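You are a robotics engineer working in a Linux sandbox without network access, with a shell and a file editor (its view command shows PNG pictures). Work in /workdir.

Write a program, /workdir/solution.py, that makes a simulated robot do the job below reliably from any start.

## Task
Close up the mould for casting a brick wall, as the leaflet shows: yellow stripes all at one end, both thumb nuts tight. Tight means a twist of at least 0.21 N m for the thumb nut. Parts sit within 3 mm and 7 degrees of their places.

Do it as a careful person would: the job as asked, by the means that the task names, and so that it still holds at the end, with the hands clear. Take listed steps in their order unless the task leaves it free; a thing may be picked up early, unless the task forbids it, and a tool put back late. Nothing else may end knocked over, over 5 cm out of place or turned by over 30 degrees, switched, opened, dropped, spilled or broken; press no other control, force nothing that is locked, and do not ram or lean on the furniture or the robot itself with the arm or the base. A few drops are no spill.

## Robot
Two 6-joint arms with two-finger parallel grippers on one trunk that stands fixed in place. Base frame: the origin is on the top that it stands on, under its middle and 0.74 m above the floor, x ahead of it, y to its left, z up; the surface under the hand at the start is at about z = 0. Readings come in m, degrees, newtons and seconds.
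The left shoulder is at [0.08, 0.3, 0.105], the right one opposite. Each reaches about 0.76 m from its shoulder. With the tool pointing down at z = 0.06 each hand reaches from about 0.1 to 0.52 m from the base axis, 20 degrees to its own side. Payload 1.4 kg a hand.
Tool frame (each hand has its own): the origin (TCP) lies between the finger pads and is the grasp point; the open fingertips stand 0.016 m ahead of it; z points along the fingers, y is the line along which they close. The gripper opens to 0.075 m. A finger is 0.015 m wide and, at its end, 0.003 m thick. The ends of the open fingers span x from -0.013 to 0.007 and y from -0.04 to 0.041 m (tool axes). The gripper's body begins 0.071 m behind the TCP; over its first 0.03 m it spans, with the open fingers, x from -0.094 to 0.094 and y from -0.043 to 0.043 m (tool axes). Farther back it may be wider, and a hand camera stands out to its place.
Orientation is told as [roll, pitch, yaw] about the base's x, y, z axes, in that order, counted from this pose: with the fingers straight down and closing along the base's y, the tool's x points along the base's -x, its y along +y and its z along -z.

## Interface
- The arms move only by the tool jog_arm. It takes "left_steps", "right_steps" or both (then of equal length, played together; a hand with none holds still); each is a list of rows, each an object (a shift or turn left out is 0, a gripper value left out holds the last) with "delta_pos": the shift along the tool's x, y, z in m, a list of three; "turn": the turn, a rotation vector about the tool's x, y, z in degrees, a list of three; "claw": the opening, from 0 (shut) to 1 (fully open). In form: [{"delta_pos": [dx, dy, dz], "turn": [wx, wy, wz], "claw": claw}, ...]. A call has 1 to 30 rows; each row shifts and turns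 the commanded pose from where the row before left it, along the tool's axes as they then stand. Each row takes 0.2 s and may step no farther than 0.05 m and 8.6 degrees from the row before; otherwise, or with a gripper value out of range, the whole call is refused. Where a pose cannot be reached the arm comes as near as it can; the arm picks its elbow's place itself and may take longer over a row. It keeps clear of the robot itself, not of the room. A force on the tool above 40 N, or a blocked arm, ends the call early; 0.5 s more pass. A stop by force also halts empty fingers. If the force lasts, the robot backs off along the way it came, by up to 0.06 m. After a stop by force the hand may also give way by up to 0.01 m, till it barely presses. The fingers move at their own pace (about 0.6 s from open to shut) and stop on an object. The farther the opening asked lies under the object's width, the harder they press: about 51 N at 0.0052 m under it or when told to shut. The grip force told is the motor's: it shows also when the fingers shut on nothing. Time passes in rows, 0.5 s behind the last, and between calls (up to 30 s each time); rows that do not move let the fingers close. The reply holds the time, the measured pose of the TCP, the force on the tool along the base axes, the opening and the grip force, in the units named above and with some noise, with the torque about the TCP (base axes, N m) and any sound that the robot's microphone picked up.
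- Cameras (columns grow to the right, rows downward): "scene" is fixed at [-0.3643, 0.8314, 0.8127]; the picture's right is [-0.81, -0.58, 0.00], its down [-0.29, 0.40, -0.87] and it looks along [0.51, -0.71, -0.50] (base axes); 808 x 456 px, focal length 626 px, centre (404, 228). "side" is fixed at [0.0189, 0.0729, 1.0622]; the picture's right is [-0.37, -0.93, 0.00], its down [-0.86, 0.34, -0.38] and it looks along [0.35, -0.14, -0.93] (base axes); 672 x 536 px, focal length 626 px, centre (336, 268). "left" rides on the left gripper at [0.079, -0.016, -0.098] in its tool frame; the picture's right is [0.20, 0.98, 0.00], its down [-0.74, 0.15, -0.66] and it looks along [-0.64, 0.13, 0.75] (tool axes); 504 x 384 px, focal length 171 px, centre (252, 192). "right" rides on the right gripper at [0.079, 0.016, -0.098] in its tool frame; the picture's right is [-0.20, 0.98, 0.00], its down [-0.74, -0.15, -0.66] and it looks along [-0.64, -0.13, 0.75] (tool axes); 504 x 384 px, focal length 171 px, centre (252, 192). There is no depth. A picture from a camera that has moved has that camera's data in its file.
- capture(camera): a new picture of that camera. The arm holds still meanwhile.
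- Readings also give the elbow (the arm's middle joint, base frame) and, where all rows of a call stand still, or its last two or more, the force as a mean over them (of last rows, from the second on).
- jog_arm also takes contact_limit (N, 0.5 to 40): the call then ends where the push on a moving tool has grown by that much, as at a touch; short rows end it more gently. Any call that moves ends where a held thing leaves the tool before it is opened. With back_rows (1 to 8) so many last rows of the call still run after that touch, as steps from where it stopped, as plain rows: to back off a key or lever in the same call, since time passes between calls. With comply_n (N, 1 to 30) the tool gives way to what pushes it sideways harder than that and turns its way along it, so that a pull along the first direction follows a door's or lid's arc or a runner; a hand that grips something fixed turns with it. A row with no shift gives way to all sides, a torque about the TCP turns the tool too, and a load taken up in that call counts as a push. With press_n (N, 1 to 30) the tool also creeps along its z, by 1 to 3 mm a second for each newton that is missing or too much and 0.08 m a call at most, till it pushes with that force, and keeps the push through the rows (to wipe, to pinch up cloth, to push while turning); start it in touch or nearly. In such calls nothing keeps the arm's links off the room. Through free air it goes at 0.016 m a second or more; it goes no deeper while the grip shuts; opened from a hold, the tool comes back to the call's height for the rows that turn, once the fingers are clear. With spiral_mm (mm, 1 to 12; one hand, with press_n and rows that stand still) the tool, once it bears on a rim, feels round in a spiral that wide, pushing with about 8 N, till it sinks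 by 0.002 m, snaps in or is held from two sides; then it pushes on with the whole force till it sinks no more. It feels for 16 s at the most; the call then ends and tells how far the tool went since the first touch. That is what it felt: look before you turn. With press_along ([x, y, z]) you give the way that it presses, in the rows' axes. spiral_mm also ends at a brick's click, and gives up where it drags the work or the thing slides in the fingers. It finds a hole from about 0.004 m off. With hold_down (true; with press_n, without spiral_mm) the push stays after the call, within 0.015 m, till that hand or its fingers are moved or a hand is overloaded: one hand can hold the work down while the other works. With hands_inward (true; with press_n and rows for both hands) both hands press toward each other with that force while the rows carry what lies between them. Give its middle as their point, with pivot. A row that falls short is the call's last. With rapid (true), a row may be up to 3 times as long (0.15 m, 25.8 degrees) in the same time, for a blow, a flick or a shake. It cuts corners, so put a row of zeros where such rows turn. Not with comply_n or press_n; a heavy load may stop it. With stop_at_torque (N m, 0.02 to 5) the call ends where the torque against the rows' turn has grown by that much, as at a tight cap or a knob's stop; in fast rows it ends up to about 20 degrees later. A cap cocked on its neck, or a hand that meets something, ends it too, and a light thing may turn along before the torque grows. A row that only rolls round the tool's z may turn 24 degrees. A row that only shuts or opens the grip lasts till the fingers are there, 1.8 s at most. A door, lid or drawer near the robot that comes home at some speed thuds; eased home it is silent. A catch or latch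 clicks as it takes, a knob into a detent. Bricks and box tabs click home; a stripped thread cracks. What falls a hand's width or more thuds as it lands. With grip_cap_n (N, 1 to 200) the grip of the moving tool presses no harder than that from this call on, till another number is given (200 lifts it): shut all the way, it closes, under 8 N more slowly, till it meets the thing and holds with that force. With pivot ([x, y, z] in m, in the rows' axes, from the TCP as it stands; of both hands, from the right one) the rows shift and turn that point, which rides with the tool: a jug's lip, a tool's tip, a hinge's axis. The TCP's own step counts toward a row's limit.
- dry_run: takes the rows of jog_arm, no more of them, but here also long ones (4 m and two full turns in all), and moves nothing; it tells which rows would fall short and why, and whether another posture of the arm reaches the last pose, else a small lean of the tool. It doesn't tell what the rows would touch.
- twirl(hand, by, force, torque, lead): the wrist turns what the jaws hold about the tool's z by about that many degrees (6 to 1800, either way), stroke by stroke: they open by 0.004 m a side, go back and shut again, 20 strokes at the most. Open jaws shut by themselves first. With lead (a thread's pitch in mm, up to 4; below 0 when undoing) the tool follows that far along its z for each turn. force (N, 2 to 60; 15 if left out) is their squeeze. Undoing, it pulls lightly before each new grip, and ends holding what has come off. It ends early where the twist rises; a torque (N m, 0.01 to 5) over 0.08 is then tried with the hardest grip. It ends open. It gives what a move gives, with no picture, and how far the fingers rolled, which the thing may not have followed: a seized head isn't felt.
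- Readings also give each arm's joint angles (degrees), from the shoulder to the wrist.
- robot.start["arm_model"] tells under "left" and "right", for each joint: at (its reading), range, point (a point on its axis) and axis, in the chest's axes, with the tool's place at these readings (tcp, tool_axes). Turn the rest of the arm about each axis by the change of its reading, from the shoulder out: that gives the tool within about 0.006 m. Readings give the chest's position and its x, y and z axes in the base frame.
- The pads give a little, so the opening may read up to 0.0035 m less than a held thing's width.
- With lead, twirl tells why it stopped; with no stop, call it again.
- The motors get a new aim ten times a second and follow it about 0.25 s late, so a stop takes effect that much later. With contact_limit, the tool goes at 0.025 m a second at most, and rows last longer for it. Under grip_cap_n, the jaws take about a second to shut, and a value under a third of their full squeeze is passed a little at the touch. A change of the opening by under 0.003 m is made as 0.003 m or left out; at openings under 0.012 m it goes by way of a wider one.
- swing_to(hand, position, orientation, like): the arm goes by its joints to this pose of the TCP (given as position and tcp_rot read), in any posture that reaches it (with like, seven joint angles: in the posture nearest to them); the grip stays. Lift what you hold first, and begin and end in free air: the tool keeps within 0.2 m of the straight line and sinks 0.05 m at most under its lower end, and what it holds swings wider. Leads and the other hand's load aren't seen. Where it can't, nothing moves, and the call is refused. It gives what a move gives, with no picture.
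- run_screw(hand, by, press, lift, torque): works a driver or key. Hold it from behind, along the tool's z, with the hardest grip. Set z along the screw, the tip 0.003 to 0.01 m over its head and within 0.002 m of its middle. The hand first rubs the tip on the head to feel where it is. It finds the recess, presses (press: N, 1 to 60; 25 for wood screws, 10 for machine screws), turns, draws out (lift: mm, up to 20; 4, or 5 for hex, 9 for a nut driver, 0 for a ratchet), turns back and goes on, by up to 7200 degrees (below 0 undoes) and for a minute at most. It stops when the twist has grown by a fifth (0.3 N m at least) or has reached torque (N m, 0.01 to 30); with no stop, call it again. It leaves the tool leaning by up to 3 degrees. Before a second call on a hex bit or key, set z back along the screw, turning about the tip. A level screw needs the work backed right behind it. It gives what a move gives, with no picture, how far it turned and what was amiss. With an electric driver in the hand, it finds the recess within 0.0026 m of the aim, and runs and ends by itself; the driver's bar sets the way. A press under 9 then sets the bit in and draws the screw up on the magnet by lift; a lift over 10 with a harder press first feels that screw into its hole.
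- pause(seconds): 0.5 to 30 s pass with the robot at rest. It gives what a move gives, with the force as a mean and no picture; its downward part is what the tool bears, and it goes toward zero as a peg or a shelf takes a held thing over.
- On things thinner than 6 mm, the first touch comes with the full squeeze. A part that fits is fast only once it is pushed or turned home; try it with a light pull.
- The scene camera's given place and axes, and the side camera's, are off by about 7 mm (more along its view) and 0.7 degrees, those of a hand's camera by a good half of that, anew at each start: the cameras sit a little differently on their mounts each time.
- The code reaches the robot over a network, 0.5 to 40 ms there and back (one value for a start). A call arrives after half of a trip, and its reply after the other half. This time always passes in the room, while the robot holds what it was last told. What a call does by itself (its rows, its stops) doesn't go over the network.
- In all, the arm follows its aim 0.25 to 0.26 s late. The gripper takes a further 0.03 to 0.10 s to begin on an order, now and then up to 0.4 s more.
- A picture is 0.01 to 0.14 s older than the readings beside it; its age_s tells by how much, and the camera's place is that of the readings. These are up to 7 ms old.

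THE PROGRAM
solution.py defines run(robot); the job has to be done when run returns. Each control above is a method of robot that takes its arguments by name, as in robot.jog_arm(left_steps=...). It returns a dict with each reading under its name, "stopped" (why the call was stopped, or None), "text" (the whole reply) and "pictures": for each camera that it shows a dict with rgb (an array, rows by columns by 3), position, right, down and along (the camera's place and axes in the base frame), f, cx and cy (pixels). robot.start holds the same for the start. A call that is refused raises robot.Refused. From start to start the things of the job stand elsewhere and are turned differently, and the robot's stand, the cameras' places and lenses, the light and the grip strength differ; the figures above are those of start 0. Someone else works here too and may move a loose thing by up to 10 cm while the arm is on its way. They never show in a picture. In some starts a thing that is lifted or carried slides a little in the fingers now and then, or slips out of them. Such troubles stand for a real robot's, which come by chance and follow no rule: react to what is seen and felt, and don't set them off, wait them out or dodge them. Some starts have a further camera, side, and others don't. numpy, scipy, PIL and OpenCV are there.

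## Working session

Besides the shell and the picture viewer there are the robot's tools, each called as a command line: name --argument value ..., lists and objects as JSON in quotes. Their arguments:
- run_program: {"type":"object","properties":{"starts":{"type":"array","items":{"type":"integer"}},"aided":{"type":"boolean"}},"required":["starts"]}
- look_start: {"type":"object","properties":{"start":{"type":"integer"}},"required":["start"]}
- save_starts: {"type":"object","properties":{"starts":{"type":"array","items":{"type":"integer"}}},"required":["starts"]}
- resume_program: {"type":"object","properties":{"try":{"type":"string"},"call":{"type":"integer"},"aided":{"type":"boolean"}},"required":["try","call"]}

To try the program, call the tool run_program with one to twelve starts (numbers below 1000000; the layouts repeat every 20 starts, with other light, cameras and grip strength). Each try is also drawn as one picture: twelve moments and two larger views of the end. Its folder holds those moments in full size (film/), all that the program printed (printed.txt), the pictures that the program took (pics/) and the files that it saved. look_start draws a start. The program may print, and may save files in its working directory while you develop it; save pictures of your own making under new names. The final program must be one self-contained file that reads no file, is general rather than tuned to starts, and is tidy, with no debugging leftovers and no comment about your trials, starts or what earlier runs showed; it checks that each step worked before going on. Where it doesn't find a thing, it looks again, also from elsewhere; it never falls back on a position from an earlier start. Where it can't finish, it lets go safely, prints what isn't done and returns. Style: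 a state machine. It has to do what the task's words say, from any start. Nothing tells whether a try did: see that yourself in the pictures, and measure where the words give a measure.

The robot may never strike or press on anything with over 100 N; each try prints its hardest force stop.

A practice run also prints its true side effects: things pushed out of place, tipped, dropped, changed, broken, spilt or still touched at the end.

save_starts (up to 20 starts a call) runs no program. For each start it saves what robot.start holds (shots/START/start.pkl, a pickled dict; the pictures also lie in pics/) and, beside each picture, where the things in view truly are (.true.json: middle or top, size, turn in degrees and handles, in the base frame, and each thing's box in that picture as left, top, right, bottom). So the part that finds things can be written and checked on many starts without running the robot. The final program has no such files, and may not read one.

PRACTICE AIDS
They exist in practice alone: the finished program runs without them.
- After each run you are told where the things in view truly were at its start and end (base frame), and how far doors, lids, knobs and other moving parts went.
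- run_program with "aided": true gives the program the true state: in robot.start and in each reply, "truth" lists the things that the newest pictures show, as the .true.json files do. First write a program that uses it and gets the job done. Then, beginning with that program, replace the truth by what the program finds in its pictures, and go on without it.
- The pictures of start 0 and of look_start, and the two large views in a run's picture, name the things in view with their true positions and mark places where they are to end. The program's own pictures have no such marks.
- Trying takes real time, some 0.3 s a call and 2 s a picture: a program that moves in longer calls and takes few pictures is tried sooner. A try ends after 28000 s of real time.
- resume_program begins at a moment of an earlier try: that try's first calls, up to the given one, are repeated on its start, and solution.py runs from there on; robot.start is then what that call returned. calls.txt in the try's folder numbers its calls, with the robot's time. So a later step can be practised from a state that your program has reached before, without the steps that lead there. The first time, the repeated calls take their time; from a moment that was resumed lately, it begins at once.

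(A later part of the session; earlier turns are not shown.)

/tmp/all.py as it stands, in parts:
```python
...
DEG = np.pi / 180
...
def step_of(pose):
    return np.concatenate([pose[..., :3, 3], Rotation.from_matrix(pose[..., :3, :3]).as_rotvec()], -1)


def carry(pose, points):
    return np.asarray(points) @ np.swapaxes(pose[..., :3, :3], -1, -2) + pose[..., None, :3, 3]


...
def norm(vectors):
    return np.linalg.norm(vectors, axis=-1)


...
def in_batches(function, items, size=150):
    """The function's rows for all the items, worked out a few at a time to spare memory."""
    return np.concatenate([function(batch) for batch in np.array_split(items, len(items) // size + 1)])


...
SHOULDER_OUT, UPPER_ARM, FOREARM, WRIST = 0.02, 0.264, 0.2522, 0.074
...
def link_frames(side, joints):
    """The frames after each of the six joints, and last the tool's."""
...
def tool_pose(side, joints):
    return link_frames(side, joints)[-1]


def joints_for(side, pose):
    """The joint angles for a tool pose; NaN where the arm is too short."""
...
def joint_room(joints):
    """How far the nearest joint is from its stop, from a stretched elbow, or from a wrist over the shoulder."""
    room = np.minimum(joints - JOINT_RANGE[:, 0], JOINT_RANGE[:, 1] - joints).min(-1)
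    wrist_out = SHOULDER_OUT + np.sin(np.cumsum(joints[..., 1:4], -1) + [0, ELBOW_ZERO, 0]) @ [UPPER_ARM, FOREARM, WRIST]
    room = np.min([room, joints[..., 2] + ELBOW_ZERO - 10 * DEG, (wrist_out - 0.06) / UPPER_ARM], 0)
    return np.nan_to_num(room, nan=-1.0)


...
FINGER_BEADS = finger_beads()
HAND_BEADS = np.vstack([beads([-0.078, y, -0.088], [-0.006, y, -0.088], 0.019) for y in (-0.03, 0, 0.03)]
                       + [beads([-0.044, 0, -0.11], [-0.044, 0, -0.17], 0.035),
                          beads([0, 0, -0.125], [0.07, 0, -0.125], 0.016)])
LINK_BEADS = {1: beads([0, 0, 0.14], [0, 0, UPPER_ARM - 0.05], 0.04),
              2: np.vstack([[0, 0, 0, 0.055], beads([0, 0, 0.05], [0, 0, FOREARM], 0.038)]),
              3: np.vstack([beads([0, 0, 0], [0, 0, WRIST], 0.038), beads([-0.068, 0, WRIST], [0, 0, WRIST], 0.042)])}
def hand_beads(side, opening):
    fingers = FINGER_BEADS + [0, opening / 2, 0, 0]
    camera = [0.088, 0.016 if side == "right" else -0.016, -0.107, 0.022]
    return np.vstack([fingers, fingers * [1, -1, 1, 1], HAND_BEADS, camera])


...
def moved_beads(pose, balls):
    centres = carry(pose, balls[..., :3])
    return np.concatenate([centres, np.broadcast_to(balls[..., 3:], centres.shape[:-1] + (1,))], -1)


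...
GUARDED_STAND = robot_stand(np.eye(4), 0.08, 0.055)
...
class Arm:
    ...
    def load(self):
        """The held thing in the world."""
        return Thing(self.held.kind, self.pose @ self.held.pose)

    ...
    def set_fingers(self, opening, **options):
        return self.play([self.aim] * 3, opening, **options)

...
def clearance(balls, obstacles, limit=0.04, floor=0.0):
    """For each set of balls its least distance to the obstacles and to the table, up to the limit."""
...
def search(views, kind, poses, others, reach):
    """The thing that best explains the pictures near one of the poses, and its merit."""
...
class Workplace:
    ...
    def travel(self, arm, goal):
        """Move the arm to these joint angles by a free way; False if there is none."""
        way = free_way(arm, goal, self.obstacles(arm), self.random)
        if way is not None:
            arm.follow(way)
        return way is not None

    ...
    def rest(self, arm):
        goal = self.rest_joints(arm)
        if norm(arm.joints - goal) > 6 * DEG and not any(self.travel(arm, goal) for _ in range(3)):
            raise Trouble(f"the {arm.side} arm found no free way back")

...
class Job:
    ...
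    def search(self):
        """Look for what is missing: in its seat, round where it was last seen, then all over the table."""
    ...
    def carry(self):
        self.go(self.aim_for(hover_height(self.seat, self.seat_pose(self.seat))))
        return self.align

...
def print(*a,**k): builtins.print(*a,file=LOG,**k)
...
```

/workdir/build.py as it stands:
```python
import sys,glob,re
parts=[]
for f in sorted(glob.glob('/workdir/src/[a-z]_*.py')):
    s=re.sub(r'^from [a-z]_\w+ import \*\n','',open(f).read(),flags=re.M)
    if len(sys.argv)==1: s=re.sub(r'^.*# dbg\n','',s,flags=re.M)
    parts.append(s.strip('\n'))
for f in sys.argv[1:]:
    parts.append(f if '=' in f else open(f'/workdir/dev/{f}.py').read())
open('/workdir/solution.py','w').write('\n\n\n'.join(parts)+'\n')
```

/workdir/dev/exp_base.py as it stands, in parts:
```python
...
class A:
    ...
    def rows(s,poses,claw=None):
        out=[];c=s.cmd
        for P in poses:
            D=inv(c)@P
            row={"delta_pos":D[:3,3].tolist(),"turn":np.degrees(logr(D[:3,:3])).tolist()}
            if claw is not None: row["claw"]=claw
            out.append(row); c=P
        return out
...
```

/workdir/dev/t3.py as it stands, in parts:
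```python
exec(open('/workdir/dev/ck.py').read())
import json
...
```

```bash
cd /workdir; cat > dev/guard2.py <<'E'
def START(job):
    robot=job.robot; P=job.place; arm=P.left; rng=np.random.default_rng(0); out=[]
    P.rest(P.right); arm.set_fingers(.03)
    JR=joints_for('right',P.right.reading)
    def balls(side,J,w):
        fr=link_frames(side,J); return np.concatenate([moved_beads(fr[-1],hand_beads(side,w))]+[moved_beads(fr[k],b) for k,b in LINK_BEADS.items()],-2)
    br=balls('right',JR,P.right.width)
    def gap(J):
        bl=balls('left',J,.03)[:,::1]
        return (norm(bl[:,:,None,:3]-br[:,:3])-bl[:,:,None,3]-br[:,3]).min((1,2))
    print(P.travel(arm,np.array([-70,10,75,70,90,0])*DEG))
    J=rng.uniform([-105,10,25,20,60,-110],[-55,65,95,85,120,110],(5000,6))*DEG; J=J[(joint_room(J)>4*DEG)&(tool_pose('left',J)[:,2,3]>.02)]
    G=in_batches(gap,J,20); ok=(G>0)&(G<.075)
    for j,c in list(zip(J[ok],G[ok]))[:400]:
        s=step_of(inverse(arm.reading)@tool_pose('left',j))
        try: t=robot.robot.dry_run(left_steps=[{'delta_pos':s[:3].tolist(),'turn':(s[3:]/DEG).tolist()}])['text']
        except robot.Refused as e: t='REF '+str(e)
        out.append((j,c,t))
    pickle.dump((JR,P.right.width,out),open('guard.pkl','wb'))
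E
python3 build.py wrap guard2 'RESUME=("033_start179",430)'
```

```text
(no output)
```

resume_program --try "033_start179" --call 430 --aided true

```text
start 179: the program ran to its end; ended at 335 s after 403 calls; force stops 0; side effects: none; picture: runs/034_start179/film.png
truly, at the start (base frame, m): mould clamp base middle [0.333, -0.302, 0.04], turned 94.0 degrees; lower mould half middle [0.307, -0.037, 0.009], turned -164.0 degrees; window core middle [0.486, -0.167, 0.013], turned -7.0 degrees; door core middle [0.24, -0.204, 0.013], turned -132.0 degrees; window core middle [0.459, -0.466, 0.013], turned 109.0 degrees; round vent core middle [0.213, -0.333, 0.013], turned -14.0 degrees; upper mould half middle [0.577, -0.027, 0.008], turned 163.0 degrees; plywood clamp plate middle [0.43, -0.325, 0.015], turned -90.0 degrees; pressure collar middle [0.194, -0.452, 0.005], turned 73.0 degrees; pressure collar middle [0.166, -0.237, 0.005], turned -134.0 degrees; pouring cup middle [0.124, -0.442, 0.018], turned -123.0 degrees; air riser middle [0.491, -0.413, 0.019], turned -69.0 degrees; air riser middle [0.482, -0.321, 0.019], turned -87.0 degrees; thumb nut middle [0.501, -0.527, 0.008], turned 165.0 degrees; thumb nut middle [0.324, -0.639, 0.008], turned -175.0 degrees; water butt middle [0.475, 0.266, 0.015], turned -90.0 degrees
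truly, at the end (base frame, m): mould clamp base middle [0.333, -0.302, 0.04], turned 94.0 degrees; lower mould half middle [0.333, -0.302, 0.018], turned 94.0 degrees; window core middle [0.327, -0.282, 0.027], turned 93.0 degrees; door core middle [0.336, -0.31, 0.027], turned 93.0 degrees; window core middle [0.331, -0.339, 0.027], turned 94.0 degrees; round vent core middle [0.324, -0.26, 0.027], turned 39.0 degrees; upper mould half middle [0.577, -0.027, 0.008], turned 163.0 degrees; plywood clamp plate middle [0.43, -0.325, 0.015], turned -90.0 degrees; pressure collar middle [0.194, -0.452, 0.005], turned 73.0 degrees; pressure collar middle [0.166, -0.237, 0.005], turned -134.0 degrees; pouring cup middle [0.124, -0.442, 0.018], turned -123.0 degrees; air riser middle [0.491, -0.413, 0.019], turned -69.0 degrees; air riser middle [0.482, -0.321, 0.019], turned -87.0 degrees; thumb nut middle [0.501, -0.527, 0.008], turned 165.0 degrees; thumb nut middle [0.324, -0.639, 0.008], turned -175.0 degrees; grooved timber post middle [0.26, 0.077, 0.041], turned -90.0 degrees
```

```bash
cd /workdir; export OMP_NUM_THREADS=1; tail -3 runs/034_start179/log.txt; cat > /tmp/t.py <<'E'
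exec(open('/workdir/dev/ck.py').read())
JR,w,out=pickle.load(open('/workdir/runs/034_start179/guard.pkl','rb'))
from collections import Counter
print(Counter(re.sub(r'[\d.]+','#',t)[:130] for j,c,t in out).most_common(8))
def balls(side,J,w):
    fr=link_frames(side,J); return np.concatenate([moved_beads(fr[-1],hand_beads(side,w))]+[moved_beads(fr[k],b) for k,b in LINK_BEADS.items()],-2)
nf=len(FINGER_BEADS); names=['fing']*(2*nf)+['hand']*len(HAND_BEADS)+['cam']+['upper']*3+['elbow']+['fore']*7+['wrist']*6
br=balls('right',JR,w); rows=[]
for j,c,t in out:
    bl=balls('left',j,.03); d=norm(bl[:,None,:3]-br[:,:3])-bl[:,None,3]-br[:,3]; i,k=np.unravel_index(d.argmin(),d.shape)
    rows.append((names[i],names[k],round(c*1000),'other arm' in t))
for key in sorted({r[:2] for r in rows}):
    print(key,'blocked',sorted(r[2] for r in rows if r[:2]==key and r[3])[-10:],'free',sorted(r[2] for r in rows if r[:2]==key and not r[3])[:10])
E
python3 /tmp/t.py
```

```text
True
END 433 calls 328.9 s; real 34 MB 115 cpu 4
[('every row is in reach', 332), ('left hand would fall short: row # (row #: the arm would meet the other arm; short by # m and # degrees; no clear posture reaches t', 32), ("left hand would fall short: row # (row #: the arm would meet the robot's body; short by # m and # degrees; no clear posture reache", 16), ("left hand would fall short: row # (row #: the arm would meet the robot's body; short by # m and # degrees; another posture of the ", 16), ('left hand would fall short: row # (row #: the arm would meet the other arm; short by # m and # degrees; another posture of the arm', 2), ('left hand would fall short: row # (row #: joint # at its end (# is at the shoulder); short by # m and # degrees; no clear posture ', 1), ('left hand would fall short: row # (row #: joint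 # at its end (# is at the shoulder); short by # m and # degrees; another posture o', 1)]
('cam', 'cam') blocked [] free [43]
('cam', 'elbow') blocked [] free [28, 43]
('cam', 'fing') blocked [] free [2, 23, 45]
('cam', 'fore') blocked [] free [48]
('cam', 'hand') blocked [] free [13]
('cam', 'upper') blocked [] free [28, 52]
('cam', 'wrist') blocked [] free [51]
('fing', 'cam') blocked [] free [31, 33, 44, 62, 64]
('fing', 'elbow') blocked [2, 10, 22, 22, 28, 29, 35, 39, 48, 58] free [10, 10, 12, 12, 17, 18, 19, 24, 27, 27]
('fing', 'fing') blocked [] free [13, 21, 36, 42, 59, 60, 61, 65, 67, 69]
('fing', 'fore') blocked [1, 3, 3, 9, 10, 11, 12, 19, 44] free [2, 6, 8, 9, 10, 13, 15, 22, 23, 26]
('fing', 'hand') blocked [] free [1, 1, 1, 5, 9, 12, 14, 14, 14, 24]
('fing', 'upper') blocked [2, 6, 10, 10] free [7, 10, 15, 16, 21, 41, 43, 44, 46, 51]
('fing', 'wrist') blocked [] free [5, 6, 9, 13, 15, 25, 27, 28, 29, 36]
('hand', 'elbow') blocked [54] free [45]
('hand', 'fing') blocked [] free [54]
('hand', 'hand') blocked [] free [2]
('hand', 'upper') blocked [] free [13]
('hand', 'wrist') blocked [] free [6]
('wrist', 'cam') blocked [] free [8, 17, 21, 22, 29, 35, 42, 43, 43, 50]
('wrist', 'elbow') blocked [10, 16, 27, 30] free [4, 8, 9, 13, 15, 15, 16, 17, 18, 18]
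('wrist', 'fing') blocked [] free [7, 12, 13, 16, 22, 25, 28, 29, 38, 46]
('wrist', 'fore') blocked [] free [10, 21, 24, 25, 25, 37, 43, 56, 60, 63]
('wrist', 'hand') blocked [] free [1, 3, 3, 8, 9, 10, 11, 15, 15, 21]
('wrist', 'upper') blocked [1, 2, 6, 13, 27, 29] free [1, 1, 2, 3, 6, 10, 10, 10, 11, 14]
('wrist', 'wrist') blocked [] free [2, 9, 18, 24, 45, 54]
```

```bash
cd /workdir; export OMP_NUM_THREADS=1; cat > /tmp/t.py <<'E'
exec(open('/workdir/dev/ck.py').read())
JR,w,out=pickle.load(open('/workdir/runs/034_start179/guard.pkl','rb'))
def balls(side,J,w):
    fr=link_frames(side,J); return np.concatenate([moved_beads(fr[-1],hand_beads(side,w))]+[moved_beads(fr[k],b) for k,b in LINK_BEADS.items()],-2)
nf=len(FINGER_BEADS); names=np.array(['fing']*(2*nf)+['hand']*len(HAND_BEADS)+['cam']+['upper']*3+['elbow']+['fore']*7+['wrist']*6)
br=balls('right',JR,w); fr=link_frames('right',JR); inv=inverse(fr[1])
print(JR/DEG)
rows=[]
for j,c,t in out:
    bl=balls('left',j,.03); loc=carry(inv,bl[:,:3]); z=np.clip(loc[:,2],0,UPPER_ARM); d=norm(loc-np.c_[0*z,0*z,z])-bl[:,3]
    per={n:d[names==n].min() for n in('fing','hand','cam','wrist')}; i=d.argmin()
    m=re.search(r'short by ([\d.]+)',t)
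    rows.append((round(d.min()*1000),names[i],np.round(loc[i]*1000),'other' if 'other arm' in t else 'body' if 'body' in t else '',m and m[1],round(clearance(bl,GUARDED_STAND,.2,-1)*1000),{k:round(v*1000) for k,v in per.items()},np.round(j/DEG)))
rows.sort(key=lambda r:r[0])
for r in rows:
    if r[3]=='other' or r[0]<62 and not r[3]: print(*r)
print('body',sorted(r[5] for r in rows if r[3]=='body'),'free',sorted(r[5] for r in rows if r[3]=='')[:12])
j=np.array([-95.33,33.3,40.38,74.21,66.92,-29.26])*DEG; bl=balls('left',j,.015); loc=carry(inv,bl[:,:3]); z=np.clip(loc[:,2],0,UPPER_ARM); d=norm(loc-np.c_[0*z,0*z,z])-bl[:,3]
print({n:round(d[names==n].min()*1000) for n in('fing','hand','cam','wrist')},loc[d.argmin()])
E
python3 /tmp/t.py
```

```text
[  0.63 -17.84 109.38  79.25  93.30  -1.85]
8 fing [17.00 14.00 73.00] other 0.028 -10 {'fing': 8, 'hand': 25, 'cam': 162, 'wrist': 41} [-87.00  42.00  62.00  43.00  98.00  39.00]
21 fing [-3.00 22.00 63.00] other 0.02 4 {'fing': 21, 'hand': 66, 'cam': 57, 'wrist': 110} [-80.00  42.00  47.00  62.00 107.00 -93.00]
36 wrist [ 36.00  69.00 105.00]  None 19 {'fing': 101, 'hand': 93, 'cam': 161, 'wrist': 36} [-88.00  47.00  55.00  80.00  83.00 -78.00]
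40 fing [ 16.00  50.00 106.00]  None 15 {'fing': 40, 'hand': 55, 'cam': 198, 'wrist': 64} [-90.00  31.00  74.00  41.00  92.00  33.00]
40 wrist [-55.00  61.00 191.00]  None 9 {'fing': 44, 'hand': 51, 'cam': 212, 'wrist': 40} [-100.00   48.00   46.00   73.00   63.00  -49.00]
40 wrist [-79.00  21.00 200.00] other 0.119 -12 {'fing': 124, 'hand': 73, 'cam': 215, 'wrist': 40} [-101.00   57.00   39.00   43.00  118.00  -21.00]
41 wrist [ 45.00  70.00 151.00]  None 18 {'fing': 63, 'hand': 62, 'cam': 217, 'wrist': 41} [-88.00  43.00  54.00  73.00 112.00 -36.00]
42 fing [  4.00  44.00 179.00] other 0.052 55 {'fing': 42, 'hand': 85, 'cam': 176, 'wrist': 142} [-90.00  26.00  53.00  43.00 101.00 -17.00]
43 fing [-15.00  54.00  66.00]  None 10 {'fing': 43, 'hand': 54, 'cam': 214, 'wrist': 60} [-92.00  30.00  84.00  20.00 113.00 -36.00]
43 fing [-26.00  49.00 121.00] other 0.006 -4 {'fing': 43, 'hand': 54, 'cam': 181, 'wrist': 65} [-96.00  28.00  81.00  28.00  82.00  33.00]
46 wrist [-80.00  36.00 174.00] other 0.106 -8 {'fing': 123, 'hand': 88, 'cam': 223, 'wrist': 46} [-101.00   55.00   42.00   62.00  117.00  -83.00]
46 fing [ 23.00  42.00 148.00]  None 51 {'fing': 46, 'hand': 97, 'cam': 153, 'wrist': 136} [-83.00  39.00  33.00  65.00 100.00 -44.00]
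49 fing [ -0.00  60.00 165.00] other 0.008 53 {'fing': 49, 'hand': 64, 'cam': 164, 'wrist': 81} [-89.00  31.00  60.00  51.00 109.00 -72.00]
49 wrist [-62.00  67.00 205.00]  None 0 {'fing': 123, 'hand': 104, 'cam': 243, 'wrist': 49} [-101.00   47.00   44.00   75.00  114.00    6.00]
50 wrist [ 3.00 92.00 85.00]  None -11 {'fing': 113, 'hand': 108, 'cam': 268, 'wrist': 50} [-91.00  43.00  68.00  76.00  67.00 -21.00]
50 wrist [ 44.00  81.00 134.00]  None 40 {'fing': 95, 'hand': 84, 'cam': 99, 'wrist': 50} [ -88.00   40.00   62.00   71.00  112.00 -110.00]
52 fing [-41.00  50.00  64.00] other 0.055 -9 {'fing': 52, 'hand': 54, 'cam': 103, 'wrist': 53} [-102.00   51.00   45.00   64.00   77.00   75.00]
53 fing [  2.00  55.00 127.00]  None 53 {'fing': 53, 'hand': 78, 'cam': 184, 'wrist': 121} [-85.00  32.00  50.00  53.00 102.00 -13.00]
54 wrist [44.00 86.00 79.00]  None 7 {'fing': 83, 'hand': 79, 'cam': 165, 'wrist': 54} [-86.00  39.00  78.00  51.00 116.00 -78.00]
54 fing [ -3.00  55.00 144.00]  None 33 {'fing': 54, 'hand': 88, 'cam': 184, 'wrist': 133} [-100.00   17.00   79.00   21.00   70.00   32.00]
54 wrist [-61.00  74.00 171.00]  None 8 {'fing': 89, 'hand': 85, 'cam': 181, 'wrist': 54} [-100.00   46.00   51.00   78.00   67.00 -105.00]
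55 fing [ -5.00  65.00 222.00]  0.144 51 {'fing': 55, 'hand': 70, 'cam': 149, 'wrist': 94} [-91.00  38.00  34.00  69.00 117.00 -98.00]
56 fing [ 23.00  65.00 213.00]  None 41 {'fing': 56, 'hand': 74, 'cam': 203, 'wrist': 109} [-90.00  23.00  71.00  37.00 112.00 -50.00]
56 wrist [-33.00  92.00 224.00]  None 20 {'fing': 79, 'hand': 76, 'cam': 240, 'wrist': 56} [-99.00  33.00  69.00  45.00 103.00 -59.00]
57 wrist [  8.00  99.00 196.00]  None 51 {'fing': 96, 'hand': 94, 'cam': 207, 'wrist': 57} [-94.00  34.00  64.00  68.00  72.00  81.00]
57 fing [-39.00  53.00 265.00] other 0.02 38 {'fing': 57, 'hand': 79, 'cam': 92, 'wrist': 138} [-101.00   26.00   53.00   45.00  106.00   87.00]
57 fing [29.00 64.00 24.00]  None 7 {'fing': 57, 'hand': 66, 'cam': 228, 'wrist': 67} [-85.00  36.00  74.00  47.00  84.00  60.00]
58 wrist [ 52.00  85.00 158.00]  None 7 {'fing': 76, 'hand': 79, 'cam': 138, 'wrist': 58} [-88.00  35.00  70.00  53.00  74.00 -73.00]
58 wrist [-63.00  77.00 233.00]  0.199 2 {'fing': 134, 'hand': 116, 'cam': 210, 'wrist': 58} [-102.00   46.00   40.00   79.00  119.00 -100.00]
59 wrist [  1.00 101.00 270.00]  None 17 {'fing': 62, 'hand': 64, 'cam': 223, 'wrist': 59} [-97.00  32.00  60.00  52.00 109.00  -1.00]
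59 hand [-25.00  73.00 178.00]  None 13 {'fing': 60, 'hand': 59, 'cam': 145, 'wrist': 63} [-92.00  29.00  72.00  37.00 114.00  48.00]
60 wrist [ 54.00  86.00 101.00]  None 14 {'fing': 88, 'hand': 89, 'cam': 249, 'wrist': 60} [-86.00  39.00  71.00  62.00  74.00  -7.00]
60 fing [-14.00  60.00 155.00]  None 11 {'fing': 60, 'hand': 103, 'cam': 186, 'wrist': 129} [-105.00   21.00   70.00   40.00   72.00   58.00]
64 wrist [-99.00  38.00 113.00] other 0.104 -16 {'fing': 144, 'hand': 100, 'cam': 240, 'wrist': 64} [-101.00   53.00   65.00   25.00  119.00  -86.00]
65 wrist [ 29.00 103.00 272.00] other 0.004 51 {'fing': 81, 'hand': 87, 'cam': 252, 'wrist': 65} [-94.00  36.00  44.00  77.00  63.00  33.00]
65 fing [ 41.00  52.00 257.00] other 0.01 56 {'fing': 65, 'hand': 134, 'cam': 201, 'wrist': 189} [-99.00  13.00  70.00  33.00  82.00  93.00]
68 wrist [-105.00   33.00  164.00] other 0.156 -23 {'fing': 138, 'hand': 99, 'cam': 224, 'wrist': 68} [-103.00   54.00   56.00   25.00  113.00 -106.00]
71 wrist [-106.00   39.00  214.00] other 0.146 -26 {'fing': 117, 'hand': 100, 'cam': 229, 'wrist': 71} [-105.00   54.00   43.00   46.00  102.00 -105.00]
71 wrist [-17.00 100.00 313.00] other 0.016 27 {'fing': 82, 'hand': 77, 'cam': 86, 'wrist': 71} [-101.00   39.00   40.00   68.00  115.00   82.00]
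73 fing [ 48.00  61.00 273.00] other 0.088 45 {'fing': 73, 'hand': 101, 'cam': 198, 'wrist': 163} [-101.00   31.00   37.00   45.00   61.00   72.00]
77 fing [ 22.00  54.00 329.00] other 0.099 52 {'fing': 77, 'hand': 99, 'cam': 190, 'wrist': 161} [-99.00  33.00  33.00  32.00  74.00  96.00]
77 fing [-10.00  73.00 292.00] other 0.042 56 {'fing': 77, 'hand': 153, 'cam': 211, 'wrist': 209} [-90.00  14.00  64.00  31.00 105.00 -83.00]
80 fing [ 75.00  38.00 218.00] other 0.04 55 {'fing': 80, 'hand': 103, 'cam': 166, 'wrist': 163} [-89.00  24.00  53.00  35.00  80.00  12.00]
82 fing [ 14.00  94.00 170.00] other 0.017 53 {'fing': 82, 'hand': 88, 'cam': 216, 'wrist': 85} [-92.00  31.00  51.00  66.00  69.00 101.00]
83 fing [ 11.00  93.00 282.00] other 0.067 50 {'fing': 83, 'hand': 105, 'cam': 222, 'wrist': 167} [-100.00   21.00   58.00   32.00   97.00  -76.00]
84 fing [  4.00  82.00 315.00] other 0.047 23 {'fing': 84, 'hand': 102, 'cam': 232, 'wrist': 157} [-96.00  29.00  39.00  60.00 109.00 -55.00]
85 fing [ 41.00  76.00 218.00] other 0.004 53 {'fing': 85, 'hand': 125, 'cam': 193, 'wrist': 181} [-96.00  31.00  29.00  67.00  65.00 -23.00]
90 fing [ 18.00  98.00 290.00] other 0.012 57 {'fing': 90, 'hand': 110, 'cam': 235, 'wrist': 161} [-97.00  21.00  55.00  53.00  72.00  62.00]
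95 cam [-13.00 108.00 306.00] other 0.052 55 {'fing': 111, 'hand': 124, 'cam': 95, 'wrist': 195} [-93.00  26.00  41.00  27.00  67.00 -39.00]
103 fing [ 12.00  68.00 342.00] other 0.07 56 {'fing': 103, 'hand': 177, 'cam': 213, 'wrist': 243} [-101.00   23.00   35.00   49.00   66.00  -81.00]
109 fing [ 79.00  22.00 339.00] other 0.05 52 {'fing': 109, 'hand': 157, 'cam': 177, 'wrist': 226} [-79.00  33.00  28.00  33.00 117.00 -74.00]
109 hand [-10.00  82.00 362.00] other 0.098 42 {'fing': 110, 'hand': 109, 'cam': 238, 'wrist': 158} [-101.00   30.00   43.00   22.00  120.00  -57.00]
113 fing [ 55.00  63.00 343.00] other 0.043 63 {'fing': 113, 'hand': 176, 'cam': 224, 'wrist': 237} [-95.00  11.00  61.00  27.00  99.00  99.00]
125 fing [ 96.00  97.00 287.00] other 0.037 57 {'fing': 125, 'hand': 144, 'cam': 277, 'wrist': 209} [-81.00  21.00  56.00  21.00 103.00 107.00]
186 fing [151.00 116.00 324.00] other 0.014 57 {'fing': 186, 'hand': 201, 'cam': 314, 'wrist': 266} [-72.00  21.00  51.00  20.00 115.00  75.00]
200 fing [191.00  89.00 298.00] other 0.065 52 {'fing': 200, 'hand': 212, 'cam': 361, 'wrist': 272} [-70.00  33.00  31.00  29.00 112.00  93.00]
201 cam [195.00  80.00 336.00] other 0.047 53 {'fing': 257, 'hand': 211, 'cam': 201, 'wrist': 288} [ -66.00   31.00   40.00   30.00   85.00 -101.00]
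223 fing [219.00  51.00 263.00] other 0.008 56 {'fing': 223, 'hand': 247, 'cam': 261, 'wrist': 305} [-66.00  22.00  49.00  22.00 118.00  14.00]
body [-24, -22, -22, -22, -22, -21, -20, -18, -16, -16, -16, -16, -16, -15, -10, -9, -9, -8, -7, -3, -3, -2, -2, -2, -1, 0, 4, 6, 7, 8, 8, 11] free [-13, -12, -12, -11, -11, -10, -9, -7, -5, -4, -4, -1]
{'fing': 85, 'hand': 86, 'cam': 213, 'wrist': 100} [0.05 0.09 0.22]
```

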